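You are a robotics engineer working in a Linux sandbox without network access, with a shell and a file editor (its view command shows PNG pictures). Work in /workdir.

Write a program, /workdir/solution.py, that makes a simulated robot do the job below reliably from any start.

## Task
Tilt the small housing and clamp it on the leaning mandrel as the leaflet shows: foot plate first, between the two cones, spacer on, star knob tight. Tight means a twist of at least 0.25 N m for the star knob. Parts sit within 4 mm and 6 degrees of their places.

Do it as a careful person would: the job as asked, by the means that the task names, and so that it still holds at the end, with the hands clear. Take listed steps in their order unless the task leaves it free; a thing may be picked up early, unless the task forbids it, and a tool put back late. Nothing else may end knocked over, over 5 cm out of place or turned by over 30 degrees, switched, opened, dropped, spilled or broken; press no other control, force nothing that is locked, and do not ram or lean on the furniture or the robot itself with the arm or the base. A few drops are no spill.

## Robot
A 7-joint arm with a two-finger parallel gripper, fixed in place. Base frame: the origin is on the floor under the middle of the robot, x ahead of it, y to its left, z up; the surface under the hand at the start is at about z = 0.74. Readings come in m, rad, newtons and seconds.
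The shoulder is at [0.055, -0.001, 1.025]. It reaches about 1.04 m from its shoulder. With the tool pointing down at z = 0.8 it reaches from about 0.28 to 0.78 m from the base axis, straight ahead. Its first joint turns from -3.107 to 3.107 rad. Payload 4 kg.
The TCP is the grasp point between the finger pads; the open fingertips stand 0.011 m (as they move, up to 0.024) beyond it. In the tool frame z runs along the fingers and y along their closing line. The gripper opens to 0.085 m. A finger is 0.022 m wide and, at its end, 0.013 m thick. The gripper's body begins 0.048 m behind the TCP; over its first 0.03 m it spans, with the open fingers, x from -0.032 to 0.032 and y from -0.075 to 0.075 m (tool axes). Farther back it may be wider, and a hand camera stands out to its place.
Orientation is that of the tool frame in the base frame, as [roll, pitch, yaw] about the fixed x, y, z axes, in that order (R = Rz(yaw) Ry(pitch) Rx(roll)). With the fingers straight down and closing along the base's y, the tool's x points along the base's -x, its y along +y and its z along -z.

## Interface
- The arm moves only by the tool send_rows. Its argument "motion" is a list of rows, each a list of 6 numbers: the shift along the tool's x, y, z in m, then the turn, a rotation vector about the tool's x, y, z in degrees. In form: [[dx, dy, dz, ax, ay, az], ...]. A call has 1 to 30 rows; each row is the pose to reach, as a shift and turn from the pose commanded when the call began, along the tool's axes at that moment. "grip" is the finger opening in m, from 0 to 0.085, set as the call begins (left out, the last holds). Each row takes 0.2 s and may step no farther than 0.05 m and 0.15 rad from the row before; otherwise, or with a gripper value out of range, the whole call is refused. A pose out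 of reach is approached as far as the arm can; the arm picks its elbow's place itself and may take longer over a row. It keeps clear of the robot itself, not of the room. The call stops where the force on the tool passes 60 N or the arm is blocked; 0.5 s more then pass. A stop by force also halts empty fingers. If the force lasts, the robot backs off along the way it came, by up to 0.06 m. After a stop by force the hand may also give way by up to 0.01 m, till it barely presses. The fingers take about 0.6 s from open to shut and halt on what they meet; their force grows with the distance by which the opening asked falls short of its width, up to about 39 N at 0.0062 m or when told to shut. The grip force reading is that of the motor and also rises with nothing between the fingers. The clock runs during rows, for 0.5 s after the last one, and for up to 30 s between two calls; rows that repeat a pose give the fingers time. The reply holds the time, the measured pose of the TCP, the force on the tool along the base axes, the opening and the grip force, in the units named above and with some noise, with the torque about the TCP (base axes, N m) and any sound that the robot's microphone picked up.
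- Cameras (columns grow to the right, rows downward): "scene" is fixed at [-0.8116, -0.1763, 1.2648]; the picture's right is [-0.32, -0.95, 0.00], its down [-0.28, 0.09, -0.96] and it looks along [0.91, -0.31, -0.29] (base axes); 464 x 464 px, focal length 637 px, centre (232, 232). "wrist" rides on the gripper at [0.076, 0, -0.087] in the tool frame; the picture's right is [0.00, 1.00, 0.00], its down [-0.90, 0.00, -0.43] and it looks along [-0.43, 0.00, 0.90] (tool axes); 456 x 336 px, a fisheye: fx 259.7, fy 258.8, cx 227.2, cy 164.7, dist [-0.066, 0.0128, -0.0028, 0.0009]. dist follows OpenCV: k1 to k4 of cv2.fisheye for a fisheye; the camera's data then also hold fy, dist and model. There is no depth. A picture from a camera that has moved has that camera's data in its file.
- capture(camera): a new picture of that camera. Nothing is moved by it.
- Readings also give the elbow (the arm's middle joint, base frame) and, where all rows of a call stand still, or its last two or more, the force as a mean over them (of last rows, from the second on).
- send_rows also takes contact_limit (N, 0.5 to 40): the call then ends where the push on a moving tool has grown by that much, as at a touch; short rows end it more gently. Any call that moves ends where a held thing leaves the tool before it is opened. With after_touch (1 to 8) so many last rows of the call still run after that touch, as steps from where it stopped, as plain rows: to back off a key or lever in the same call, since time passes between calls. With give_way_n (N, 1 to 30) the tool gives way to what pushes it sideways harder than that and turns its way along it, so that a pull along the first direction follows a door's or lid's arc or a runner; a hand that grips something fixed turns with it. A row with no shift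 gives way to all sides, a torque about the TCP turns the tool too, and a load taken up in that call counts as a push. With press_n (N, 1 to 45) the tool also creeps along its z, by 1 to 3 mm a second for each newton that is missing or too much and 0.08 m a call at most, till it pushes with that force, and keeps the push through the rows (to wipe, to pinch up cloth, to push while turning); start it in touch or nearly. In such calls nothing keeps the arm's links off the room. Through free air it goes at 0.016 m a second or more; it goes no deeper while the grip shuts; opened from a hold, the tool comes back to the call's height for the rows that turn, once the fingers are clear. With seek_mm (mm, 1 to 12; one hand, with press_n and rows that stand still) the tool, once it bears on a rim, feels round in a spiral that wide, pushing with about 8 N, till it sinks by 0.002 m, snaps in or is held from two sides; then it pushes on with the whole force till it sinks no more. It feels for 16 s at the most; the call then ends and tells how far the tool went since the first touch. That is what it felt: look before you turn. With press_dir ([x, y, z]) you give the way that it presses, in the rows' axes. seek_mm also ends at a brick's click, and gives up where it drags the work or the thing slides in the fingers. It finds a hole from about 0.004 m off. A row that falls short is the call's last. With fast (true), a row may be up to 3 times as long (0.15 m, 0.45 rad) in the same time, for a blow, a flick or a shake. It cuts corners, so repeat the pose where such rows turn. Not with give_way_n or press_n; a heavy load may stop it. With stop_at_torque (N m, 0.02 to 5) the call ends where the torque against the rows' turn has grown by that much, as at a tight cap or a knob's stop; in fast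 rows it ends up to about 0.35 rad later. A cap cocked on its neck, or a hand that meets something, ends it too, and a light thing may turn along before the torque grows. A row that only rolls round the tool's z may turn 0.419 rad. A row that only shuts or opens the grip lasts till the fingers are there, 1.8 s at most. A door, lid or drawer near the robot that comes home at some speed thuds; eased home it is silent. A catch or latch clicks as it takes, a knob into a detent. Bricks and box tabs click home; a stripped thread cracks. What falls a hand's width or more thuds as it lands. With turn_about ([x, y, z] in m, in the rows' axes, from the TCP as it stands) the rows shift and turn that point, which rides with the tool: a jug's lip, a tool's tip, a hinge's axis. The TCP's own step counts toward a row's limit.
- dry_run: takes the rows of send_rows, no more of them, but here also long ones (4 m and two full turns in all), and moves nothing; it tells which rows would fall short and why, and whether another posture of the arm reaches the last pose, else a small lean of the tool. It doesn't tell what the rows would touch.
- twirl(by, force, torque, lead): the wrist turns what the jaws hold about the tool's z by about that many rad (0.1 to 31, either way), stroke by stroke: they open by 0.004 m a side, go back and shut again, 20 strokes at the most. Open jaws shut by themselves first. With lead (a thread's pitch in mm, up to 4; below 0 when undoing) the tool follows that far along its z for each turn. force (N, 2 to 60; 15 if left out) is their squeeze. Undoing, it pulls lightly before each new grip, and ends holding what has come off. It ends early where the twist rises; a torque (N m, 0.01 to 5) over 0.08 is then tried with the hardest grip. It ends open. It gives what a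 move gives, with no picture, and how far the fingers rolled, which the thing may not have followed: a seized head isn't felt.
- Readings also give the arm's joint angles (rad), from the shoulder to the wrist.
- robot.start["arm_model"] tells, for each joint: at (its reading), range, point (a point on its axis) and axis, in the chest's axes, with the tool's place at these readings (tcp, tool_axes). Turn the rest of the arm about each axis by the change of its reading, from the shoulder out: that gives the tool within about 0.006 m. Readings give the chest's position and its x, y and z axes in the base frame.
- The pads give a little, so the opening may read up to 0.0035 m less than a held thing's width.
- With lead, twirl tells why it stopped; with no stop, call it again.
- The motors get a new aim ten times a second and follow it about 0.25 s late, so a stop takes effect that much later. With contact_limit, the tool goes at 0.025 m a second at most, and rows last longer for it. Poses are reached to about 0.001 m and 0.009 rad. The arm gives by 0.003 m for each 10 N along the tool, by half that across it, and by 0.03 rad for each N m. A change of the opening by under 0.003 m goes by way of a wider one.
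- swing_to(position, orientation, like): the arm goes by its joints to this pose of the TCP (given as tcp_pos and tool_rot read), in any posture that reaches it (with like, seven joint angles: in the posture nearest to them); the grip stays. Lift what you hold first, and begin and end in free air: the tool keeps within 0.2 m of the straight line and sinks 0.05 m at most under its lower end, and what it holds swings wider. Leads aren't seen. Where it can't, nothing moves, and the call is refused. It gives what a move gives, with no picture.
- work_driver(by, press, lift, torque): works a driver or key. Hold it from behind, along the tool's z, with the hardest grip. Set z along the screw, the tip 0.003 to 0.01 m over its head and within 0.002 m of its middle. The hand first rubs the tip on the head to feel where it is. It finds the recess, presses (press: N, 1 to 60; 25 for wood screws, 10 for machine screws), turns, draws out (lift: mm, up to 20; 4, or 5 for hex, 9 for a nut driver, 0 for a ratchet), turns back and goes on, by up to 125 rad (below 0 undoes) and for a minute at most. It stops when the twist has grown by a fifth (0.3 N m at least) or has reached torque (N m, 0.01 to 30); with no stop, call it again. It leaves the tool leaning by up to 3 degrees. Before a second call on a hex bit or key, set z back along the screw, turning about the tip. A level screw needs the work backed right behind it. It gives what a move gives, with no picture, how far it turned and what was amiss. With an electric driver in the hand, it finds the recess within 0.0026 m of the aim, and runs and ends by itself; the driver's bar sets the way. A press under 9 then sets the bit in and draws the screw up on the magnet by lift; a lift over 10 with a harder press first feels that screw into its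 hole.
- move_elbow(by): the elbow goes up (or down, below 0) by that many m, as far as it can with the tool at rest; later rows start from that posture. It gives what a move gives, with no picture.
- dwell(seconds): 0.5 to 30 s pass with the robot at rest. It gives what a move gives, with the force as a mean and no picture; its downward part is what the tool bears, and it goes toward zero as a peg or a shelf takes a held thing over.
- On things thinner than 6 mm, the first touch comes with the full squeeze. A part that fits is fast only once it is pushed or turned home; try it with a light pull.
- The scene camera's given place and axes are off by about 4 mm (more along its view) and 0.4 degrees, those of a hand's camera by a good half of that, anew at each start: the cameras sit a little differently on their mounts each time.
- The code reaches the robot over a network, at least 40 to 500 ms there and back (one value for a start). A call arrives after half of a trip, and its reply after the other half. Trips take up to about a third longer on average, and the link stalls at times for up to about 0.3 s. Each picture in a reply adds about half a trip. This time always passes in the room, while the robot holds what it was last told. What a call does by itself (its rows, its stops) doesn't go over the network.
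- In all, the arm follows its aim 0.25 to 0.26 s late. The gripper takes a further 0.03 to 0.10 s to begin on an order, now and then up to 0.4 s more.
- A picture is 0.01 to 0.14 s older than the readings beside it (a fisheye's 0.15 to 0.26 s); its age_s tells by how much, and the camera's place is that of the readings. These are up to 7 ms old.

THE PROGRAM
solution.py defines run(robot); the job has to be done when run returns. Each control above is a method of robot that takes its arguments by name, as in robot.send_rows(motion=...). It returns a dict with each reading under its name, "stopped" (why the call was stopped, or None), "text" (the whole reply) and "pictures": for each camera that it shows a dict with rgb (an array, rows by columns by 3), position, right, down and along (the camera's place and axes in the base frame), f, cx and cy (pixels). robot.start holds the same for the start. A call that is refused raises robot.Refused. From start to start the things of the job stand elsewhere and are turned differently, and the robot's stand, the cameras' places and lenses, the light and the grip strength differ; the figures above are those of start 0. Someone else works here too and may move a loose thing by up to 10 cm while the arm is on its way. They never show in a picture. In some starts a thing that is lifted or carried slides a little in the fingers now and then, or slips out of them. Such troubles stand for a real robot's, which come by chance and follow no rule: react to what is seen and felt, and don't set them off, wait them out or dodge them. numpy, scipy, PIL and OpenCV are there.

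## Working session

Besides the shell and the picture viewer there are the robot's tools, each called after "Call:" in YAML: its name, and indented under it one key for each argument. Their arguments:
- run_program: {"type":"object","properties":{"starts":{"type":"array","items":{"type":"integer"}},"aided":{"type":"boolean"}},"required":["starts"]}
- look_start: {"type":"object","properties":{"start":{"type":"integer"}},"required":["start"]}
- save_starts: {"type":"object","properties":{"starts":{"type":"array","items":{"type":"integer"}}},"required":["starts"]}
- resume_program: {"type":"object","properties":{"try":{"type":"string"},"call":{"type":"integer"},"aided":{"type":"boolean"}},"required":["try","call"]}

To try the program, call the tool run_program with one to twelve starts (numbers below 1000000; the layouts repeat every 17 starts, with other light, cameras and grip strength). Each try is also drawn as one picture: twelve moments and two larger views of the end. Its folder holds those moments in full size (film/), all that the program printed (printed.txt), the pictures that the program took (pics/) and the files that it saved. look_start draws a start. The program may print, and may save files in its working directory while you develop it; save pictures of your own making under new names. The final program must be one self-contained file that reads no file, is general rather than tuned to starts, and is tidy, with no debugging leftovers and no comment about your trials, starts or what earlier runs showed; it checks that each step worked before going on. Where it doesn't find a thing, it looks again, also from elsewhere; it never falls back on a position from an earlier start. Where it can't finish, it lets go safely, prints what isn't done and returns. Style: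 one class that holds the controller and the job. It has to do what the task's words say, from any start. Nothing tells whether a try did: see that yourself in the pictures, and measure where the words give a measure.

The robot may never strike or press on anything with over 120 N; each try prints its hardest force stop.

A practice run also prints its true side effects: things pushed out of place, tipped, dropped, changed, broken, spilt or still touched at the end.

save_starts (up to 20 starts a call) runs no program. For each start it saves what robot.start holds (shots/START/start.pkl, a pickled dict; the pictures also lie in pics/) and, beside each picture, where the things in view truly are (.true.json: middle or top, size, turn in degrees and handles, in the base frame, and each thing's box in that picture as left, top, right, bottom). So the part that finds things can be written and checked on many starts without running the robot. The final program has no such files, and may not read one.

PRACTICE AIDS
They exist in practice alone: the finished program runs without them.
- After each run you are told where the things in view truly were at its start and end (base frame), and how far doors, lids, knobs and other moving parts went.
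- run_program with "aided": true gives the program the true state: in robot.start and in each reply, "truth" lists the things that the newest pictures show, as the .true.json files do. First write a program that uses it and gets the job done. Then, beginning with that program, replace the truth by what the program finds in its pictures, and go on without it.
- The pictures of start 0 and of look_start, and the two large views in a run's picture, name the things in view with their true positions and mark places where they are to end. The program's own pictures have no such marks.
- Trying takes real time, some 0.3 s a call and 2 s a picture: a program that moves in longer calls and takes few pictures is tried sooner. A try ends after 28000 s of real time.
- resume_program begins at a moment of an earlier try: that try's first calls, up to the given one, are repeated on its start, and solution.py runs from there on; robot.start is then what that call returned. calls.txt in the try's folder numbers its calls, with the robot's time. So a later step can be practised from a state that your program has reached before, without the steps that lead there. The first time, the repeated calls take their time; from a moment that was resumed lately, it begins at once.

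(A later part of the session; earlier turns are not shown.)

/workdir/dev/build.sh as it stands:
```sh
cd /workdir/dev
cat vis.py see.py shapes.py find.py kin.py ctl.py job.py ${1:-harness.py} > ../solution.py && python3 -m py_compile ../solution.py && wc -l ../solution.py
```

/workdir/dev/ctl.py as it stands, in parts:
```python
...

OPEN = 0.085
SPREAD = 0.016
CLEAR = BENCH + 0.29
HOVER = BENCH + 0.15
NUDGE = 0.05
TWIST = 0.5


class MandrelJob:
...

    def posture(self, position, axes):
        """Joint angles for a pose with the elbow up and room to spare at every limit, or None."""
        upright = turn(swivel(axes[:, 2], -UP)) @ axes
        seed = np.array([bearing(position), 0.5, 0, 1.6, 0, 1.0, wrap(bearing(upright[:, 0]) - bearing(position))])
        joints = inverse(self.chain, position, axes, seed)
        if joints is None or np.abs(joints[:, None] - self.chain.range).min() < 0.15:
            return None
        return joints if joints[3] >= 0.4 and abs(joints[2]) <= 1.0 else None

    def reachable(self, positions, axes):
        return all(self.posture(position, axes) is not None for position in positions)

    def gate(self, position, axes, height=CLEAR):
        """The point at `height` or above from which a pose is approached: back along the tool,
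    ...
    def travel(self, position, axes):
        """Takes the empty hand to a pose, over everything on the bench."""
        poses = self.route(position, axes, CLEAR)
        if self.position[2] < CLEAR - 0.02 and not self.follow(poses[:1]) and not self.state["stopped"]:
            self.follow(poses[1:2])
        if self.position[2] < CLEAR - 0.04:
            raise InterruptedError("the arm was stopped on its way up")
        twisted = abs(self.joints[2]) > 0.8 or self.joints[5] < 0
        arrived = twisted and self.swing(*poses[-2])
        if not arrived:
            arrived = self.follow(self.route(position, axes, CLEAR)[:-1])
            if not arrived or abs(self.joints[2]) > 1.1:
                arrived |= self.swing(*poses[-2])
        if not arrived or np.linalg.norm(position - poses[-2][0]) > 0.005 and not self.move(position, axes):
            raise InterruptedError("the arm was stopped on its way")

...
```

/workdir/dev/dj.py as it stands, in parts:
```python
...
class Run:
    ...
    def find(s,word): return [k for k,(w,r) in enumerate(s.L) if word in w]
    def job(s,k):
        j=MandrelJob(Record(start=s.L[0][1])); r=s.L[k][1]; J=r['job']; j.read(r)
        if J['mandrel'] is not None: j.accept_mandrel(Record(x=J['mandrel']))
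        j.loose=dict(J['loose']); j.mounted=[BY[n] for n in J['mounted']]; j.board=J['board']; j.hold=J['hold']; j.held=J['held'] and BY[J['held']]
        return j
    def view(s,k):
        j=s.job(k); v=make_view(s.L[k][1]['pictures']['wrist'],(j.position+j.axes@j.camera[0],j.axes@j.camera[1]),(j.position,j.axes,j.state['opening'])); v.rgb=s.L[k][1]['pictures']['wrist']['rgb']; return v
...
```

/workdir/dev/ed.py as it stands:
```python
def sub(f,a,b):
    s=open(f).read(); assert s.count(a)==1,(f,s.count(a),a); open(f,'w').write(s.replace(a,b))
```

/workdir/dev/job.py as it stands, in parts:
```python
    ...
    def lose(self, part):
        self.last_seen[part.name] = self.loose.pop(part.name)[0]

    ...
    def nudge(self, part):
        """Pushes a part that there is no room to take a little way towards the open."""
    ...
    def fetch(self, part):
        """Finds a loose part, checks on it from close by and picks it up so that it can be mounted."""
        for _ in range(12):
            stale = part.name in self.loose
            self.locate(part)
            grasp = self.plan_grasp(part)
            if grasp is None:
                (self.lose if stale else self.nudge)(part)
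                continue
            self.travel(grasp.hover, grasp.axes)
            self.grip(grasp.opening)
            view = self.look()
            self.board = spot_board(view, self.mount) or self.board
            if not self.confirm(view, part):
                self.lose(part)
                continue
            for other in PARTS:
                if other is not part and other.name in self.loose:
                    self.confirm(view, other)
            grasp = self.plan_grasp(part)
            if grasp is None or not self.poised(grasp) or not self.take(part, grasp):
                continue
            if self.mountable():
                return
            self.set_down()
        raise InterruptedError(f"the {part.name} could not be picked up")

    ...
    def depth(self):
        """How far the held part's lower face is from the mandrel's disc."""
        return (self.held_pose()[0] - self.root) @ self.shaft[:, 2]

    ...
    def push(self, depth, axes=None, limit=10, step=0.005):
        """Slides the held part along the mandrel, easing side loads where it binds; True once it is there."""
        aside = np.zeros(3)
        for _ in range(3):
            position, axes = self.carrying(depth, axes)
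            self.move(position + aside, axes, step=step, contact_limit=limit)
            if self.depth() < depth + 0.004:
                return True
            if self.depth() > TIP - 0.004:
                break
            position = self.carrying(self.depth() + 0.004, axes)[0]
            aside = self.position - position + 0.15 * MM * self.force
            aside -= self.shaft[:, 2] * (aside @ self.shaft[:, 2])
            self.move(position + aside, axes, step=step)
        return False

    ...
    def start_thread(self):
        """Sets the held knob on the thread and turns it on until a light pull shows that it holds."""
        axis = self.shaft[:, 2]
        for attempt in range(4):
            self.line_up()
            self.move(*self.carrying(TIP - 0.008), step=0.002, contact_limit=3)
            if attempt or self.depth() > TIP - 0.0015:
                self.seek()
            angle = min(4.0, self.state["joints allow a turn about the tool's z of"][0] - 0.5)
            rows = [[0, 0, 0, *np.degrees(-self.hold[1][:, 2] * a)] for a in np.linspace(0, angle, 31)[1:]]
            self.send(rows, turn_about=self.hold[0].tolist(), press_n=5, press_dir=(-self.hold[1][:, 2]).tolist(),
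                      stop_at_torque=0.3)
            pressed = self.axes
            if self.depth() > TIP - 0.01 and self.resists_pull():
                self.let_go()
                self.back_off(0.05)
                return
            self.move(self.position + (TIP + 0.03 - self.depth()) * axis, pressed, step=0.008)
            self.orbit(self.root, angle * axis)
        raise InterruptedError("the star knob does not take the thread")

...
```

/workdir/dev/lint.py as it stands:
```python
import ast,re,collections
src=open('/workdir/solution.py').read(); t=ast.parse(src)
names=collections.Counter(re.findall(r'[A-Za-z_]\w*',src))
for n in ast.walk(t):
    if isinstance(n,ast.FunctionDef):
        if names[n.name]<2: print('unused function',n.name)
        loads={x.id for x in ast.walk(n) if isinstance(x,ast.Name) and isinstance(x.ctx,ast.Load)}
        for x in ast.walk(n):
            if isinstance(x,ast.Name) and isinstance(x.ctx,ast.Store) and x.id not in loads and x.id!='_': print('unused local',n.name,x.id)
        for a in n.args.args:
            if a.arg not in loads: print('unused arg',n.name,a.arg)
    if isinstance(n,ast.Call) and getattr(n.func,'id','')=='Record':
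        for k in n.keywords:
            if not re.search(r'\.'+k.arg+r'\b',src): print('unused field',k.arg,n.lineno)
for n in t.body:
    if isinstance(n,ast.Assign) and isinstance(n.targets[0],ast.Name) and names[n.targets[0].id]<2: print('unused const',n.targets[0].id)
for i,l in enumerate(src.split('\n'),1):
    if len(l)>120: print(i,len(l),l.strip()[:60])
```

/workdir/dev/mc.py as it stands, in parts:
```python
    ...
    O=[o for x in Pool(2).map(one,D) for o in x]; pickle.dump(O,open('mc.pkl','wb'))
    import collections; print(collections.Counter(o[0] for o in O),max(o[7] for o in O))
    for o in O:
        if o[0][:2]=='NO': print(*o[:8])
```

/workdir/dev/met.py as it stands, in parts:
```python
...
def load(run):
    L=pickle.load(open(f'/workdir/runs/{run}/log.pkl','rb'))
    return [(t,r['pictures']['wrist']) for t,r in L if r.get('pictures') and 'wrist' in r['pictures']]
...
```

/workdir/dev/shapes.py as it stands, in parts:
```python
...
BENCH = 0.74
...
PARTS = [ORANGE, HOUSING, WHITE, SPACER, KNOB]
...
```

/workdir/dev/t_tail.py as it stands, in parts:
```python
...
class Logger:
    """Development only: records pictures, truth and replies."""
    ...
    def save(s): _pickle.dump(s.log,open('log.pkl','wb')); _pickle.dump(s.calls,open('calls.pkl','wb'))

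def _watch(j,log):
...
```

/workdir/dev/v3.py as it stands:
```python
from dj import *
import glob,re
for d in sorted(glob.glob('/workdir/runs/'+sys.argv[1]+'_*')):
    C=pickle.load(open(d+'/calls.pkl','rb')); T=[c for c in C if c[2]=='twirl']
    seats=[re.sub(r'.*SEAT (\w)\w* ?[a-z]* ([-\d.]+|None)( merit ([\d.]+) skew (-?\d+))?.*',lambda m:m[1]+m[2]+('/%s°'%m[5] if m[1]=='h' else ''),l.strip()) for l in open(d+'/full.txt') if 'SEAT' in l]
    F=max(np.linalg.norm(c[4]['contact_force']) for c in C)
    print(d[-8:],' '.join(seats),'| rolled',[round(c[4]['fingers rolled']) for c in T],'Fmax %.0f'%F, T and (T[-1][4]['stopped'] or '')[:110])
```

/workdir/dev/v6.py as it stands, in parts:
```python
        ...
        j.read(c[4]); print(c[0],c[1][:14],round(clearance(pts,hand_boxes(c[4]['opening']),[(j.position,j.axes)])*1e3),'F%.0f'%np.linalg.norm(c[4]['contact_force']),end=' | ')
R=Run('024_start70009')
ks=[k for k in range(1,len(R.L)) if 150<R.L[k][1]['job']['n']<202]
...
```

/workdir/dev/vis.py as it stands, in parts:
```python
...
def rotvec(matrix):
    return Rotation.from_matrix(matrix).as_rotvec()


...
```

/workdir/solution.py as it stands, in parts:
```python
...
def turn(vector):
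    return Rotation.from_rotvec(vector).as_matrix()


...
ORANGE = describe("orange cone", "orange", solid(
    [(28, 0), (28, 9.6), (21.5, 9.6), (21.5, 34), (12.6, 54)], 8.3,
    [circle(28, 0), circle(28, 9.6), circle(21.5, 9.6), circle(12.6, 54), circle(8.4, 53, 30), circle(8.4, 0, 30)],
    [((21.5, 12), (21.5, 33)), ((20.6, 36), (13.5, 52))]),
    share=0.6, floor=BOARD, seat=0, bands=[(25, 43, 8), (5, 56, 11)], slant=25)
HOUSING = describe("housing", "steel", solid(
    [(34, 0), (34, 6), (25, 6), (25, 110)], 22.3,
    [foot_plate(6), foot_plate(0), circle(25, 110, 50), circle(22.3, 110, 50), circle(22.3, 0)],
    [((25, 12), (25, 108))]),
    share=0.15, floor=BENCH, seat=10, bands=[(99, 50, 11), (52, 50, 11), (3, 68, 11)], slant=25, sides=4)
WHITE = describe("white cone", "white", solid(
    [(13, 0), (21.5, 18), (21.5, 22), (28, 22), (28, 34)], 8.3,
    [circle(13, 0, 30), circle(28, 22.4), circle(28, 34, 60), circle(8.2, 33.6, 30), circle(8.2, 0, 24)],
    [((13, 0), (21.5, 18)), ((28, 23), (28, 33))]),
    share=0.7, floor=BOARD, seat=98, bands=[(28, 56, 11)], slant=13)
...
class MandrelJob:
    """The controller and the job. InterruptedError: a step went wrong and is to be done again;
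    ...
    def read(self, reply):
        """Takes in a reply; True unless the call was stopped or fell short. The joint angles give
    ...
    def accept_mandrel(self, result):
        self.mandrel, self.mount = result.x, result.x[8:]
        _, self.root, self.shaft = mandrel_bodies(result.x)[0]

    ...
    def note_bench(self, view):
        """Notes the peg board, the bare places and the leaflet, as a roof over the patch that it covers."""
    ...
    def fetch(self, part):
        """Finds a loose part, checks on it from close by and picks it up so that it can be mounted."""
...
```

```bash
cd /workdir/dev; python3 - <<'E'
import pickle
C=pickle.load(open('/workdir/runs/025_start70009/calls.pkl','rb'))
i=[k for k,c in enumerate(C) if 'left the tool' in (c[4]['stopped'] or '')][-1]
for c in C[i-1:i+4]: print(c[0],c[1][:30],c[4]['time'],c[4]['tcp_pos'],c[4]['tool_rot'],c[4]['opening'],c[4]['stopped'],c[4].get('heard'))
E
cat > v12.py <<'E'
from dj import *
import glob
rows=[]
for d in sorted(glob.glob('/workdir/runs/02[2345]_*')):
    C=pickle.load(open(d+'/calls.pkl','rb')); S=[c for c in C if 'left the tool' in (c[4]['stopped'] or '')]
    if not S: continue
    R=Run(os.path.basename(d))
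    for n,who,_,_,r in S:
        k=[k for k in range(1,len(R.L)) if R.L[k][1]['job']['n']>n][0]; j=R.job(k); p=PARTS[len(j.mounted)]
        A=Rotation.from_euler('xyz',r['tool_rot']).as_matrix(); at=np.array(r['tcp_pos'])+A@j.hold[0]
        L=[R.L[q][1]['job']['loose'].get(p.name) for q in range(k,len(R.L))]; L=[l for l in L if l is not None]
        rows.append((p.name,at[2]-BENCH,np.linalg.norm((L[0][0]-at)[:2]) if L else 9))
for p in PARTS: print(p.name,' '.join('%.0f:%.0f'%(h*100,d*100) for n,h,d in sorted(rows) if n==p.name))
E
python3 v12.py; python3 v3.py 025 | cut -c1-120
```

```text
174 take/fetch 288.9 [0.7491, 0.2312, 0.7832] [-3.141, -0.103, 0.317] 0.0481 None None
175 carry/put_on 293.9 [0.4837, 0.269, 0.9914] [3.137, -0.418, 1.829] 0.0002 stopped in row 23: the held thing left the tool; the commanded pose is now the measured one thud, thud
176 back_off/free_hand/put_on 295.3 [0.4876, 0.2554, 1.0278] [3.138, -0.421, 1.833] 0.0002 None None
177 grip/free_hand/put_on 296.5 [0.4878, 0.2551, 1.0279] [3.138, -0.421, 1.833] 0.0853 None None
178 travel/look_at/examine 302.0 [0.5541, 0.2594, 1.0321] [-3.141, 0.295, -0.006] 0.0853 None None
orange cone 8:1 11:4 20:4 23:5
housing 6:1 8:7 14:4 18:0 19:0 19:3 23:1 23:26 24:9 24:5
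white cone 4:0 4:0 4:2 6:5 16:2 17:3 18:26 22:8
spacer 11:6 13:7 19:7 21:7 22:27 22:5
star knob 7:7 7:5 8:7 8:5 14:6 15:1 15:7 15:7 16:11 21:10 22:24 22:900 22:900
art70009 o1.3 h11.6/-0° w98.9 s133.8 | rolled [] Fmax 8 []
art80001 o1.2 h10.5/2° w98.8 s132.8 s157.8 s149.1 | rolled [15, 15, 4] Fmax 14 the twist at the wrist rose to the torque
art80002 o3.0 h12.0/-1° w99.5 s134.7 s159.1 s151.0 | rolled [15, 15, 4] Fmax 6 the twist at the wrist rose to the torque
art80003 o2.1 h12.5/-1° w101.0 s133.8 s160.4 s149.8 | rolled [15, 15, 4] Fmax 10 the twist at the wrist rose to the torq
art80004 o2.7 h11.7/-1° w100.9 s134.3 s159.7 s150.3 | rolled [15, 15, 4] Fmax 8 the twist at the wrist rose to the torqu
art80005 o2.7 h12.4/1° w100.1 s134.5 s159.6 s149.7 | rolled [15, 15, 4] Fmax 6 the twist at the wrist rose to the torque
art80006 o2.2 h13.2/3° w100.5 s134.7 s159.6 s150.6 | rolled [15, 15, 4] Fmax 8 the twist at the wrist rose to the torque
art80007 o3.0 h12.9/0° w100.5 s134.7 s160.1 s149.9 | rolled [15, 15, 4] Fmax 9 the twist at the wrist rose to the torque
art80008 o2.0 h11.6/-2° w100.8 s133.9 s159.5 s149.6 | rolled [15, 15, 7] Fmax 10 the twist at the wrist rose to the torq
art80009 o2.4 h13.0/0° w101.5 s134.8 s159.8 s150.9 | rolled [15, 15, 4] Fmax 7 the twist at the wrist rose to the torque
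art80010 o1.7 h12.5/1° w99.2 s133.4 s159.5 s149.5 | rolled [15, 15, 4] Fmax 8 the twist at the wrist rose to the torque 
art80011 o2.2 h11.5/-2° w99.0 s133.2 s158.1 s149.9 | rolled [15, 15, 4] Fmax 9 the twist at the wrist rose to the torque
```

```bash
cd /workdir/dev; python3 - <<'E'
from ed import sub
sub('job.py','''            if grasp is None:
                (self.lose if stale else self.nudge)(part)
                continue
''','''            if grasp is None:
                if stale:
                    self.lose(part)
                else:
                    self.nudge(part)
                continue
''')
sub('job.py','''            pressed = self.axes
            if self.depth()''','''            if self.depth()''')
sub('job.py','* axis, pressed, step=0.008)','* axis, self.axes, step=0.008)')
sub('ctl.py','''OPEN = 0.085
SPREAD = 0.016
CLEAR = BENCH + 0.29
HOVER = BENCH + 0.15
NUDGE = 0.05
TWIST = 0.5
''','''# ---------------------------------------------------------------------- the robot

OPEN = 0.085            # the widest opening of the fingers
SPREAD = 0.016          # how much wider than a part they open
CLEAR = BENCH + 0.29    # the TCP's height for passing over everything
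HOVER = BENCH + 0.15    # its height for the last look at a part
NUDGE = 0.05            # how far a hemmed-in part is pushed
TWIST = 0.5             # N m on the star knob, twice the least that counts as tight
''')
E
sh build.sh final_tail.py; python3 lint.py; cd ..; grep -n '#' solution.py | cut -c1-125; grep -n -i 'truth\|open(\|pickle\|print(\|debug\|trial' solution.py; sed -n '/def free_hand/,$p' solution.py; md5sum solution.py
```

```text
1580 ../solution.py
unused function __init__
20:# ---------------------------------------------------------------------- geometry and edge fitting
196:# ---------------------------------------------------------------------- pictures
368:# ---------------------------------------------------------------------- shapes of the hand, the mandrel and the parts
474:# ---------------------------------------------------------------------- finding the mandrel and the parts
617:# ---------------------------------------------------------------------- kinematics and clearance
760:# ---------------------------------------------------------------------- the robot
762:OPEN = 0.085            # the widest opening of the fingers
763:SPREAD = 0.016          # how much wider than a part they open
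764:CLEAR = BENCH + 0.29    # the TCP's height for passing over everything
765:HOVER = BENCH + 0.15    # its height for the last look at a part
766:NUDGE = 0.05            # how far a hemmed-in part is pushed
767:TWIST = 0.5             # N m on the star knob, twice the least that counts as tight
777:        self.held = None                     # the part in the fingers
778:        self.hold = None                     # its pose in the tool's frame
782:        self.mount = NO_ERROR                # the wrist camera's mounting error
785:        self.loose = {}                      # poses of the loose parts, by name
786:        self.last_seen = {}                  # where to look first for those that are missing
787:        self.bumps = np.zeros((0, 3))        # places where the fingers met something
788:        self.clutter = np.zeros((0, 3))      # points on the leaflet
791:    # ------------------------------------------------------------------ controller
968:    # ------------------------------------------------------------------ finding things
1121:    # ------------------------------------------------------------------ picking up and setting down
1345:    # ------------------------------------------------------------------ at the mandrel
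1509:    # ------------------------------------------------------------------ the job
1521:            print(f"Trouble: {trouble}.")
1560:                print(f"Trouble: {trouble}.")
1571:            print("Done: the housing is clamped on the mandrel and the star knob is tight.")
1574:            print(f"Stopped: {trouble}. Not fixed in place: {missing}.")
    def free_hand(self):
        """After trouble: leaves any held part on the mandrel or on the bench, and draws the open hand back."""
        try:
            if self.held is not None and self.on_mandrel(self.held_pose()[0], TIP - 0.008):
                self.let_go()
            elif self.held is not None:
                self.back_off(0.04)
                self.set_down()
                return
        except InterruptedError as trouble:
            print(f"Trouble: {trouble}.")
        if self.held is not None:
            with suppress(InterruptedError):
                self.move(self.position * [1, 1, 0] + UP * BENCH, self.axes, step=0.005, contact_limit=3)
                self.let_go()
        self.back_off(0.04 if self.position[2] < CLEAR else 0.0)
        self.grip(OPEN)

    def on_mandrel(self, point, depth):
        x, y, z = (point - self.root) @ self.shaft
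        return np.hypot(x, y) < 0.03 and z < depth

    def seated(self, part, seen):
        return seen.depth < part.seat + 0.006 and (part is not HOUSING or abs(self.skew(seen.axes)) < 0.075)

    def put_on(self, part):
        """Fetches a part and mounts it, until it is seen to sit in its place."""
        tight = part is not KNOB
        for _ in range(16):
            try:
                last = self.last_seen.get(part.name)
                threaded = last is not None and self.on_mandrel(last, TIP + part.height / 2 + 0.01)
                seen = self.inspect(part) if threaded else None
                if seen is None:
                    self.fetch(part)
                    self.carry(*self.carrying(TIP + 0.035))
                    if part is KNOB:
                        self.start_thread()
                    else:
                        self.slide_on(part)
                elif tight and self.seated(part, seen):
                    self.mounted.append(part)
                    return
                elif part is KNOB:
                    self.tighten(seen.depth)
                    tight = True
                else:
                    self.push_home(part, seen)
            except InterruptedError as trouble:
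                print(f"Trouble: {trouble}.")
                self.free_hand()
        raise RuntimeError(f"the {part.name} does not get into its place")

    def run(self):
        try:
            self.find_mandrel()
            for part in PARTS:
                self.locate(part)
            for part in PARTS:
                self.put_on(part)
            print("Done: the housing is clamped on the mandrel and the star knob is tight.")
        except (RuntimeError, InterruptedError, self.robot.Refused) as trouble:
            missing = ", ".join(part.name for part in PARTS if part not in self.mounted)
            print(f"Stopped: {trouble}. Not fixed in place: {missing}.")
            self.free_hand()
        self.move(self.gate(self.position, self.axes, CLEAR + 0.03), self.axes)


def run(robot):
    MandrelJob(robot).run()
b5851e54a02ddcd44cf4b2315f0ef009  solution.py
```

Call:
run_program:
  starts: [500001,500002,500003,500004,500005,500006,500007,500008,500009,500010,500011,500012]

```text
start 500001: the program ran to its end; ended at 572 s after 210 calls; force stops 0; side effects: none; picture: runs/026_start500001/film.png
truly, at the start (base frame, m): orange cone middle [0.552, 0.293, 0.776], turned -52.0 degrees; small housing middle [0.194, 0.53, 0.795], turned -51.0 degrees; white cone middle [0.603, 0.228, 0.766], turned -52.0 degrees; brass spacer middle [0.658, 0.159, 0.757], turned -52.0 degrees; star knob middle [0.649, 0.373, 0.754], turned -48.0 degrees
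truly, at the end (base frame, m): orange cone middle [0.408, 0.524, 0.862], turned 65.0 degrees; small housing middle [0.416, 0.496, 0.886], turned -82.0 degrees; white cone middle [0.426, 0.459, 0.918], turned 30.0 degrees; brass spacer middle [0.431, 0.441, 0.934], turned 26.0 degrees; star knob middle [0.435, 0.425, 0.949], turned -21.0 degrees; leaflet middle [0.688, 0.644, 0.873], turned -34.0 degrees
Done: the housing is clamped on the mandrel and the star knob is tight.

start 500002: the program ran to its end; ended at 482 s after 190 calls; force stops 0; side effects: none; picture: runs/026_start500002/film.png
truly, at the start (base frame, m): orange cone middle [0.435, 0.202, 0.776], turned -46.0 degrees; small housing middle [0.212, 0.41, 0.795], turned -95.0 degrees; white cone middle [0.492, 0.143, 0.766], turned -46.0 degrees; brass spacer middle [0.553, 0.08, 0.757], turned -46.0 degrees; star knob middle [0.648, 0.377, 0.754], turned -33.0 degrees; peg board middle [0.494, 0.141, 0.757], turned -46.0 degrees
truly, at the end (base frame, m): orange cone middle [0.338, 0.453, 0.862], turned 48.0 degrees; small housing middle [0.345, 0.425, 0.886], turned -165.0 degrees; white cone middle [0.355, 0.388, 0.918], turned 35.0 degrees; brass spacer middle [0.36, 0.37, 0.934], turned 47.0 degrees; star knob middle [0.364, 0.354, 0.949], turned 19.0 degrees; peg board middle [0.494, 0.141, 0.757], turned -46.0 degrees
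Done: the housing is clamped on the mandrel and the star knob is tight.

start 500003: the program ran to its end; ended at 723 s after 270 calls; force stops 0; side effects: none; picture: runs/026_start500003/film.png
truly, at the start (base frame, m): orange cone middle [0.544, 0.184, 0.776], turned -38.0 degrees; small housing middle [0.257, 0.528, 0.795], turned 138.0 degrees; white cone middle [0.609, 0.134, 0.766], turned -38.0 degrees; brass spacer middle [0.679, 0.08, 0.757], turned -38.0 degrees; star knob middle [0.673, 0.233, 0.754], turned 61.0 degrees
truly, at the end (base frame, m): orange cone middle [0.479, 0.454, 0.862], turned 56.0 degrees; small housing middle [0.487, 0.425, 0.886], turned 109.0 degrees; white cone middle [0.497, 0.389, 0.918], turned 43.0 degrees; brass spacer middle [0.501, 0.37, 0.934], turned 67.0 degrees; star knob middle [0.506, 0.354, 0.949], turned 143.0 degrees; leaflet middle [0.726, 0.554, 0.873], turned -63.0 degrees; peg board middle [0.611, 0.132, 0.757], turned -38.0 degrees
Trouble: the orange cone slipped out of the fingers.
Trouble: the spacer slipped out of the fingers.
Trouble: the spacer slipped out of the fingers.
Done: the housing is clamped on the mandrel and the star knob is tight.

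start 500004: the program ran to its end; ended at 564 s after 206 calls; force stops 0; side effects: none; picture: runs/026_start500004/film.png
truly, at the start (base frame, m): orange cone middle [0.168, -0.47, 0.776], turned 175.0 degrees; small housing middle [0.298, -0.504, 0.795], turned -84.0 degrees; white cone middle [0.087, -0.463, 0.766], turned 175.0 degrees; brass spacer middle [0.024, -0.474, 0.757], turned -38.0 degrees; star knob middle [0.111, -0.715, 0.754], turned 48.0 degrees; peg board middle [0.084, -0.463, 0.757], turned 175.0 degrees
truly, at the end (base frame, m): orange cone middle [0.382, -0.61, 0.862], turned -178.0 degrees; small housing middle [0.356, -0.595, 0.886], turned 148.0 degrees; white cone middle [0.323, -0.576, 0.918], turned -175.0 degrees; brass spacer middle [0.307, -0.566, 0.934], turned -14.0 degrees; star knob middle [0.293, -0.558, 0.949], turned 60.0 degrees; peg board middle [0.083, -0.463, 0.757], turned 175.0 degrees
Done: the housing is clamped on the mandrel and the star knob is tight.

start 500005: the program ran to its end; ended at 501 s after 188 calls; force stops 0; side effects: none; picture: runs/026_start500005/film.png
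truly, at the start (base frame, m): orange cone middle [0.519, 0.293, 0.776], turned -68.0 degrees; small housing middle [0.337, 0.383, 0.795], turned -149.0 degrees; white cone middle [0.55, 0.216, 0.766], turned -68.0 degrees; brass spacer middle [0.582, 0.135, 0.757], turned -68.0 degrees; star knob middle [0.638, 0.386, 0.754], turned -64.0 degrees
truly, at the end (base frame, m): orange cone middle [0.373, 0.56, 0.862], turned -28.0 degrees; small housing middle [0.381, 0.531, 0.886], turned -165.0 degrees; white cone middle [0.39, 0.495, 0.918], turned 19.0 degrees; brass spacer middle [0.395, 0.476, 0.934], turned 20.0 degrees; star knob middle [0.4, 0.46, 0.949], turned -11.0 degrees; leaflet middle [0.657, 0.662, 0.873], turned -57.0 degrees
Done: the housing is clamped on the mandrel and the star knob is tight.

start 500006: the program ran to its end; ended at 510 s after 197 calls; force stops 0; side effects: none; picture: runs/026_start500006/film.png
truly, at the start (base frame, m): orange cone middle [0.301, 0.25, 0.776], turned -37.0 degrees; small housing middle [0.181, 0.615, 0.795], turned 125.0 degrees; white cone middle [0.367, 0.201, 0.766], turned -37.0 degrees; brass spacer middle [0.438, 0.149, 0.757], turned -37.0 degrees; star knob middle [0.551, 0.202, 0.754], turned -133.0 degrees
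truly, at the end (base frame, m): orange cone middle [0.338, 0.454, 0.862], turned 39.0 degrees; small housing middle [0.345, 0.425, 0.886], turned 106.0 degrees; white cone middle [0.355, 0.389, 0.918], turned 30.0 degrees; brass spacer middle [0.36, 0.37, 0.934], turned 31.0 degrees; star knob middle [0.364, 0.354, 0.949], turned -100.0 degrees; peg board middle [0.369, 0.199, 0.757], turned -36.0 degrees
Done: the housing is clamped on the mandrel and the star knob is tight.

start 500007: the program ran to its end; ended at 369 s after 183 calls; force stops 0; side effects: none; picture: runs/026_start500007/film.png
truly, at the start (base frame, m): orange cone middle [0.551, 0.233, 0.776], turned -60.0 degrees; small housing middle [0.371, 0.354, 0.795], turned -41.0 degrees; white cone middle [0.592, 0.162, 0.766], turned -60.0 degrees; brass spacer middle [0.637, 0.086, 0.757], turned -60.0 degrees; star knob middle [0.751, 0.23, 0.754], turned 107.0 degrees; peg board middle [0.594, 0.16, 0.757], turned -60.0 degrees
truly, at the end (base frame, m): orange cone middle [0.444, 0.418, 0.862], turned 48.0 degrees; small housing middle [0.451, 0.389, 0.886], turned -75.0 degrees; white cone middle [0.332, 0.252, 0.757], turned 152.0 degrees; brass spacer middle [0.637, 0.086, 0.757], turned -60.0 degrees; star knob middle [0.751, 0.23, 0.754], turned 107.0 degrees
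Trouble: the white cone slipped out of the fingers.
Trouble: the arm was stopped on its way.
Trouble: the arm was stopped on its way.
Trouble: the arm was stopped on its way.
Trouble: the arm was stopped on its way.
Trouble: the arm was stopped on its way.
Trouble: the arm was stopped on its way.
Trouble: the arm was stopped on its way.
Trouble: the arm was stopped on its way.
Trouble: the arm was stopped on its way.
Trouble: the arm was stopped on its way.
Trouble: the arm was stopped on its way.
Trouble: the arm was stopped on its way.
Trouble: the arm was stopped on its way.
Trouble: the arm was stopped on its way.
Trouble: the arm was stopped on its way.
Stopped: the white cone does not get into its place. Not fixed in place: white cone, spacer, star knob.

start 500008: the program ran to its end; ended at 561 s after 212 calls; force stops 0; side effects: none; picture: runs/026_start500008/film.png
truly, at the start (base frame, m): orange cone middle [0.409, 0.201, 0.776], turned -53.0 degrees; small housing middle [0.133, 0.533, 0.795], turned -15.0 degrees; white cone middle [0.458, 0.136, 0.766], turned -53.0 degrees; brass spacer middle [0.529, 0.079, 0.757], turned -106.0 degrees; star knob middle [0.579, 0.328, 0.754], turned 10.0 degrees
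truly, at the end (base frame, m): orange cone middle [0.337, 0.454, 0.862], turned 59.0 degrees; small housing middle [0.345, 0.425, 0.886], turned -74.0 degrees; white cone middle [0.355, 0.389, 0.918], turned 24.0 degrees; brass spacer middle [0.36, 0.37, 0.935], turned -18.0 degrees; star knob middle [0.364, 0.354, 0.949], turned 41.0 degrees; leaflet middle [0.66, 0.519, 0.873], turned -50.0 degrees; peg board middle [0.46, 0.131, 0.757], turned -53.0 degrees
Trouble: the white cone slipped out of the fingers.
Done: the housing is clamped on the mandrel and the star knob is tight.

start 500009: the program ran to its end; ended at 604 s after 245 calls; force stops 0; side effects: none; picture: runs/026_start500009/film.png
truly, at the start (base frame, m): orange cone middle [0.436, 0.29, 0.776], turned -38.0 degrees; small housing middle [0.277, 0.461, 0.795], turned 74.0 degrees; white cone middle [0.5, 0.239, 0.766], turned -38.0 degrees; brass spacer middle [0.569, 0.185, 0.757], turned -38.0 degrees; star knob middle [0.668, 0.221, 0.754], turned -44.0 degrees; peg board middle [0.503, 0.238, 0.757], turned -38.0 degrees
truly, at the end (base frame, m): orange cone middle [0.444, 0.489, 0.862], turned 61.0 degrees; small housing middle [0.452, 0.461, 0.886], turned 13.0 degrees; white cone middle [0.461, 0.424, 0.918], turned 29.0 degrees; brass spacer middle [0.466, 0.406, 0.935], turned 26.0 degrees; star knob middle [0.47, 0.39, 0.949], turned 18.0 degrees; peg board middle [0.502, 0.237, 0.757], turned -38.0 degrees; leaflet middle [0.744, 0.561, 0.873], turned -53.0 degrees
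Done: the housing is clamped on the mandrel and the star knob is tight.

start 500010: the program ran to its end; ended at 594 s after 204 calls; force stops 0; side effects: none; picture: runs/026_start500010/film.png
truly, at the start (base frame, m): orange cone middle [0.405, 0.296, 0.776], turned -32.0 degrees; small housing middle [0.198, 0.49, 0.795], turned 110.0 degrees; white cone middle [0.474, 0.253, 0.766], turned -32.0 degrees; brass spacer middle [0.549, 0.207, 0.757], turned -32.0 degrees; star knob middle [0.601, 0.366, 0.754], turned 12.0 degrees
truly, at the end (base frame, m): orange cone middle [0.408, 0.524, 0.862], turned 37.0 degrees; small housing middle [0.416, 0.496, 0.886], turned 14.0 degrees; white cone middle [0.426, 0.459, 0.918], turned 33.0 degrees; brass spacer middle [0.431, 0.441, 0.935], turned 47.0 degrees; star knob middle [0.435, 0.425, 0.949], turned 32.0 degrees; peg board middle [0.477, 0.252, 0.757], turned -32.0 degrees
Done: the housing is clamped on the mandrel and the star knob is tight.

start 500011: the program ran to its end; ended at 569 s after 210 calls; force stops 0; side effects: none; picture: runs/026_start500011/film.png
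truly, at the start (base frame, m): orange cone middle [0.327, 0.323, 0.776], turned -51.0 degrees; small housing middle [0.142, 0.618, 0.795], turned -15.0 degrees; white cone middle [0.379, 0.26, 0.766], turned -51.0 degrees; brass spacer middle [0.434, 0.191, 0.757], turned -51.0 degrees; star knob middle [0.487, 0.304, 0.754], turned -100.0 degrees
truly, at the end (base frame, m): orange cone middle [0.303, 0.56, 0.862], turned -31.0 degrees; small housing middle [0.31, 0.531, 0.886], turned -73.0 degrees; white cone middle [0.32, 0.494, 0.918], turned 20.0 degrees; brass spacer middle [0.325, 0.476, 0.935], turned 46.0 degrees; star knob middle [0.329, 0.46, 0.949], turned -43.0 degrees; leaflet middle [0.538, 0.685, 0.873], turned -53.0 degrees; peg board middle [0.38, 0.257, 0.757], turned -51.0 degrees
Trouble: the housing slipped out of the fingers.
Done: the housing is clamped on the mandrel and the star knob is tight.

start 500012: the program ran to its end; ended at 1234 s after 537 calls; force stops 0; side effects: none; picture: runs/026_start500012/film.png
truly, at the start (base frame, m): orange cone middle [0.439, 0.299, 0.776], turned -60.0 degrees; small housing middle [0.169, 0.675, 0.795], turned 19.0 degrees; white cone middle [0.48, 0.228, 0.766], turned -60.0 degrees; brass spacer middle [0.527, 0.18, 0.757], turned 71.0 degrees; star knob middle [0.688, 0.316, 0.754], turned -76.0 degrees; peg board middle [0.482, 0.225, 0.757], turned -60.0 degrees
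truly, at the end (base frame, m): orange cone middle [0.373, 0.489, 0.862], turned 57.0 degrees; small housing middle [0.38, 0.461, 0.886], turned 106.0 degrees; white cone middle [0.39, 0.424, 0.918], turned 35.0 degrees; brass spacer middle [0.396, 0.406, 0.935], turned 79.0 degrees; star knob middle [0.4, 0.39, 0.949], turned -126.0 degrees; peg board middle [0.483, 0.224, 0.757], turned -60.0 degrees
Trouble: the housing slipped out of the fingers.
Trouble: the arm was stopped on its way.
Trouble: the white cone slipped out of the fingers.
Trouble: the spacer slipped out of the fingers.
Trouble: the spacer slipped out of the fingers.
Trouble: the star knob slipped out of the fingers.
Trouble: the star knob slipped out of the fingers.
Done: the housing is clamped on the mandrel and the star knob is tight.
```

```bash
cd /workdir/runs/026_start500007; ls; ls pics | tail -5; sed -n '88,125p' calls.txt | cut -c1-200; echo ...; tail -8 calls.txt | cut -c1-260; grep -n -i 'reach\|short\|refus\|block' ../026_start500012/calls.txt | cut -c1-220 | head
```

```text
calls.txt
film
film.png
pics
printed.txt
solution.py
152_wrist.png
157_wrist.json
157_wrist.png
162_wrist.json
162_wrist.png
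88 178.3 s send_rows
89 179.1 s send_rows
90 180.6 s send_rows
91 182.5 s send_rows
92 184.0 s send_rows
93 190.1 s send_rows
94 191.1 s send_rows
95 192.4 s send_rows
96 192.6 s capture
97 199.8 s send_rows
98 201.4 s send_rows
99 202.3 s send_rows
100 203.6 s send_rows
101 203.8 s capture
102 205.8 s send_rows
103 208.2 s send_rows
104 209.5 s send_rows
105 209.7 s capture
106 211.0 s send_rows
107 212.8 s send_rows
108 214.2 s send_rows
109 218.9 s send_rows
110 220.4 s send_rows
111 221.9 s send_rows
112 227.3 s send_rows
113 228.8 s send_rows
114 230.1 s send_rows
115 230.2 s capture
116 232.1 s send_rows
117 237.8 s send_rows
118 239.2 s send_rows
119 240.5 s send_rows
120 240.7 s capture
121 244.8 s send_rows
122 251.6 s swing_to
123 252.8 s send_rows
124 253.0 s capture
125 257.8 s send_rows
...
176 359.3 s send_rows
177 360.1 s send_rows
178 364.1 s send_rows
179 365.0 s send_rows
180 365.9 s send_rows
181 366.7 s send_rows
182 367.6 s send_rows
183 368.4 s send_rows
```

```bash
cd /workdir/dev; sed -n '126,176p' ../runs/026_start500007/calls.txt | awk '{printf "%s:%s:%s ",$1,$2,substr($4,1,2)}'; echo; cat ../runs/026_start500007/pics/162_wrist.json | tr -d ' \n' | cut -c1-400; echo; ls ../runs/026_start500007/pics | grep png | tail -8 | tr '\n' ' '
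python3 - <<'E'
import cv2,numpy as np,glob
d='/workdir/runs/026_start500007/'
P=sorted(glob.glob(d+'pics/*wrist.png'))[-3:]; F=sorted(glob.glob(d+'film/*'))
print(F[-4:])
ims=[cv2.imread(p) for p in P]
cv2.imwrite('a.png',np.hstack([cv2.resize(i,(400,295)) for i in ims]))
E
```

```text
126:259.2:se 127:260.5:se 128:260.7:ca 129:262.5:se 130:268.6:se 131:270.1:se 132:271.3:se 133:271.5:ca 134:275.6:se 135:282.5:se 136:283.6:se 137:284.5:se 138:285.3:se 139:289.4:se 140:290.3:se 141:291.2:se 142:295.2:se 143:296.1:se 144:296.9:se 145:300.9:se 146:301.8:se 147:302.7:se 148:306.7:se 149:307.6:se 150:308.5:se 151:312.5:se 152:313.4:se 153:314.3:se 154:318.1:se 155:319.0:se 156:319.9:se 157:323.9:se 158:324.8:se 159:325.6:se 160:329.6:se 161:330.5:se 162:331.4:se 163:335.3:se 164:336.2:se 165:337.1:se 166:341.1:se 167:342.0:se 168:342.9:se 169:346.8:se 170:347.7:se 171:348.6:se 172:352.6:se 173:353.5:se 174:354.3:se 175:358.4:se 176:359.3:se 
{"position":[0.4877,0.1921,0.9415],"right":[-0.3868,-0.9222,0.0027],"down":[-0.6769,0.2858,0.6782],"along":[-0.6263,0.2605,-0.7348],"f":259.7,"cx":227.2,"cy":164.7,"fy":258.8,"dist":[-0.066,0.0128,-0.0028,0.0009],"model":"fisheye","age_s":0.194}

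120_wrist.png 126_wrist.png 130_wrist.png 142_wrist.png 148_wrist.png 152_wrist.png 157_wrist.png 162_wrist.png ['/workdir/runs/026_start500007/film/08_213s.png', '/workdir/runs/026_start500007/film/09_258s.png', '/workdir/runs/026_start500007/film/10_324s.png', '/workdir/runs/026_start500007/film/11_369s.png']
```

View /workdir/runs/026_start500007/film.png

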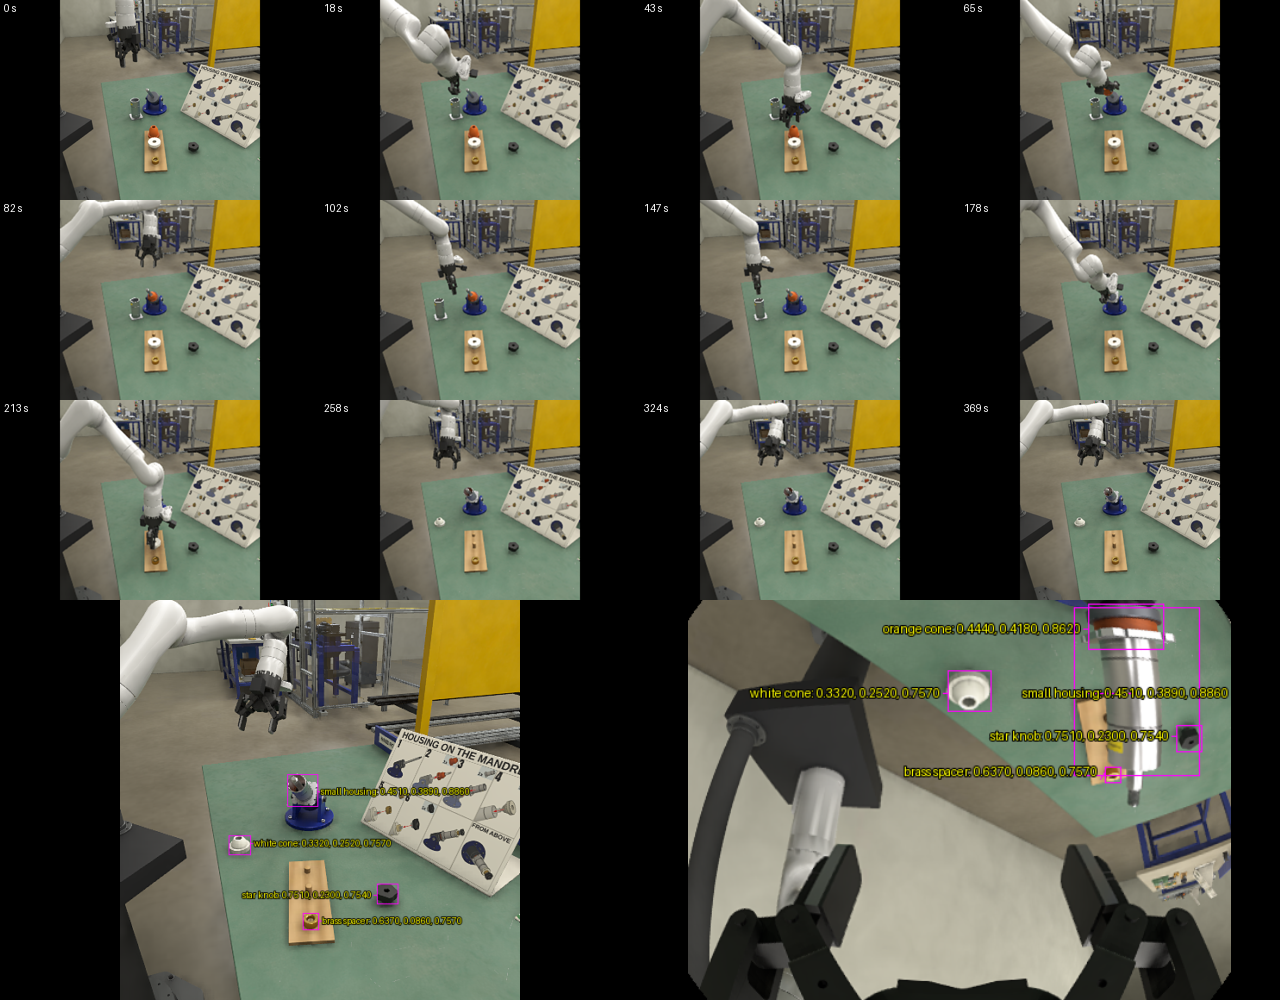

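```bash
cd /workdir/dev; cp ../solution.py final_v1.py; cat > mk_resume.py <<'E'
from dj import *
import base64
R=Run('024_start70009'); k=R.find('inspect')[1]+1; j=R.job(k); b=R.job(6)
for q in (1,2): b.note_bench(R.view(q))
st={k:v for k,v in R.L[0][1].items() if k not in('pictures','text')}; st['pictures']={'wrist':{k:v for k,v in R.L[0][1]['pictures']['wrist'].items() if k!='rgb'}}
import zlib
data=dict(start=st,mandrel=j.mandrel,loose={n:v for n,v in j.loose.items() if n!='white cone'},board=j.board,bare=b.bare,clutter=b.clutter)
open('x5_tail.py','w').write('''

import zlib as _z,base64 as _b
_D=_pickle.loads(_z.decompress(_b.b64decode(%r)))
def run(robot):
    np.set_printoptions(suppress=True,linewidth=200,precision=3)
    log=Logger(robot); log.start=_D['start']; j=MandrelJob(log); log.job=j; _watch(j,log); j.read(robot.start)
    j.accept_mandrel(Record(x=_D['mandrel'])); j.loose=_D['loose']; j.board=_D['board']; j.bare=_D['bare']; j.clutter=_D['clutter']; j.mounted=[ORANGE,HOUSING]
    j.loose['white cone']=np.array([0.332,0.252,BENCH+0.034]),turn([np.pi,0,0])
    try: j.fetch(WHITE); print('fetched',j.joints)
    except InterruptedError as e:
        print('Trouble',e,j.position,j.joints); print(log.last['text'][:900])
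    log.save()
'''%base64.b64encode(zlib.compress(pickle.dumps(data))))
E
python3 mk_resume.py; cat harness.py x5_tail.py > t_tail.py; sh build.sh t_tail.py
```

```text
1659 ../solution.py
```

Call:
resume_program:
  try: "026_start500007"
  call: 132

```text
start 500007: the program ran to its end; ended at 277 s after 2 calls; force stops 0; side effects: none; picture: runs/027_start500007/film.png
truly, at the start (base frame, m): orange cone middle [0.551, 0.233, 0.776], turned -60.0 degrees; small housing middle [0.371, 0.354, 0.795], turned -41.0 degrees; white cone middle [0.592, 0.162, 0.766], turned -60.0 degrees; brass spacer middle [0.637, 0.086, 0.757], turned -60.0 degrees; star knob middle [0.751, 0.23, 0.754], turned 107.0 degrees; peg board middle [0.594, 0.16, 0.757], turned -60.0 degrees
truly, at the end (base frame, m): orange cone middle [0.444, 0.418, 0.862], turned 49.0 degrees; small housing middle [0.451, 0.39, 0.886], turned -75.0 degrees; white cone middle [0.408, 0.282, 0.757], turned 116.0 degrees; brass spacer middle [0.637, 0.086, 0.757], turned -60.0 degrees; star knob middle [0.751, 0.23, 0.754], turned 107.0 degrees; peg board middle [0.594, 0.16, 0.757], turned -60.0 degrees
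0 t271  plan white cone [332. 252. 746.] tilt 180 band 28 slant 138 lean -42 cost 6.28
    # 2 277.1 travel/fetch  F1 {'out of reach, approa': 'row 13 (row 13: joint 6 at its end (1 is at the shoulder); short by 0.0 m and 0.122 rad)'}
Trouble the arm was stopped on its way [0.508 0.206 1.032] [ 0.131  0.913 -0.393  0.696 -0.089  2.049 -0.735]
time: 277.1
tcp_pos: [0.5078, 0.2063, 1.0326]
tool_rot: [-3.14, 0.613, -0.257]
contact_force: [0.1, 1.0, 0.3]
torque: [-0.01, 0.0, 0.0]
opening: 0.0849
grip_force: 0.0
joint angles: [0.131, 0.913, -0.393, 0.696, -0.089, 2.049, -0.735]
elbow: [0.3886, 0.0388, 1.286]
out of reach, approached as far as the arm can: row 13 (row 13: joint 6 at its end (1 is at the shoulder); short by 0.0 m and 0.122 rad)
joints allow a turn about the tool's z of: [2.269, -4.014]
chest position: [-0.0006, 0.0008, 1.0256]
chest axes: [[1.0, 0.0, 0.0], [0.0, 1.0, 0.0], [0.0, 0.0, 1.0]]
```

```bash
cd /workdir/dev; python3 - <<'E'
from ed import sub
sub('ctl.py','''    def posture(self, position, axes):''','''    def posture(self, position, axes, spare=0.15):''')
sub('ctl.py','self.chain.range).min() < 0.15:','self.chain.range).min() < spare:')
sub('ctl.py','''        return all(self.posture(position, axes) is not None for position in positions)
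''','''        """Whether the hand can be held so at the positions, and at the gate to the last of them."""
        for position, turned in self.unreached:
            if np.linalg.norm(position - positions[-1]) < 0.1 and np.linalg.norm(rotvec(turned @ axes.T)) < 0.3:
                return False
        return all(self.posture(position, axes) is not None for position in positions) \\
            and self.posture(self.gate(positions[-1], axes), axes, 0.05) is not None
''')
sub('ctl.py','''            raise InterruptedError("the arm was stopped on its way")''','''            self.unreached.append((position, axes))
            raise InterruptedError("the arm was stopped on its way")''')
sub('ctl.py','''        self.bumps = np.zeros((0, 3)) ''','''        self.unreached = []                  # poses that the arm failed to get to
        self.bumps = np.zeros((0, 3)) ''')
sub('mc.py',"""    for o in O:
        if o[0][:2]=='NO': print(*o[:8])""","""    for o in O:
        if o[0] in('NO ROOM','NO PLACE'): print(*o[:8])""")
sub('mc.py',"collections.Counter(o[0] for o in O)","collections.Counter(o[0][:15] for o in O)")
E
cp mc.pkl mc_old.pkl; time timeout 575 python3 mc.py 15
```

```text
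Counter({'regrasp': 646, 'ok': 444, 'NO->nudge True ': 19, 'NO ROOM': 16, 'off': 14, 'NO->nudge False': 4}) 2.9
NO ROOM 017_start0 orange cone 0 [ 70. -10.] 0.67 0.27 2.2
NO ROOM 017_start3 white cone 0 [67. 13.] 0.6 0.2 1.7
NO ROOM 017_start3 spacer 0 [53. 26.] 0.62 0.18 1.6
NO ROOM 017_start3 spacer 0 [67. 15.] 0.6 0.2 1.8
NO ROOM 017_start8 spacer 0 [56. 12.] 0.61 0.23 1.7
NO ROOM 017_start8 spacer 0 [ 51. -15.] 0.59 0.25 1.7
NO ROOM 018_start10 white cone 55 [ 71. -29.] 0.47 0.18 1.5
NO ROOM 018_start11 spacer 0 [62.  8.] 0.65 0.19 1.6
NO ROOM 018_start14 spacer 90 [53. -9.] 0.64 0.19 1.1
NO ROOM 018_start14 spacer 90 [102. -11.] 0.61 0.22 2.0
NO ROOM 018_start2 white cone 180 [ 68. -26.] 0.52 0.3 1.7
NO ROOM 018_start4 spacer 90 [55. -5.] 0.54 0.21 1.3
NO ROOM 018_start4 star knob 0 [59. -5.] 0.54 0.21 1.9
NO ROOM 018_start4 star knob 180 [ 63. -27.] 0.52 0.23 1.7
NO ROOM 018_start6 spacer 90 [ 54. -14.] 0.64 inf 1.1
NO ROOM 018_start9 white cone 55 [76. -3.] 0.58 0.18 1.0
real	4m57.925s
user	9m42.909s
sys	0m1.172s
```

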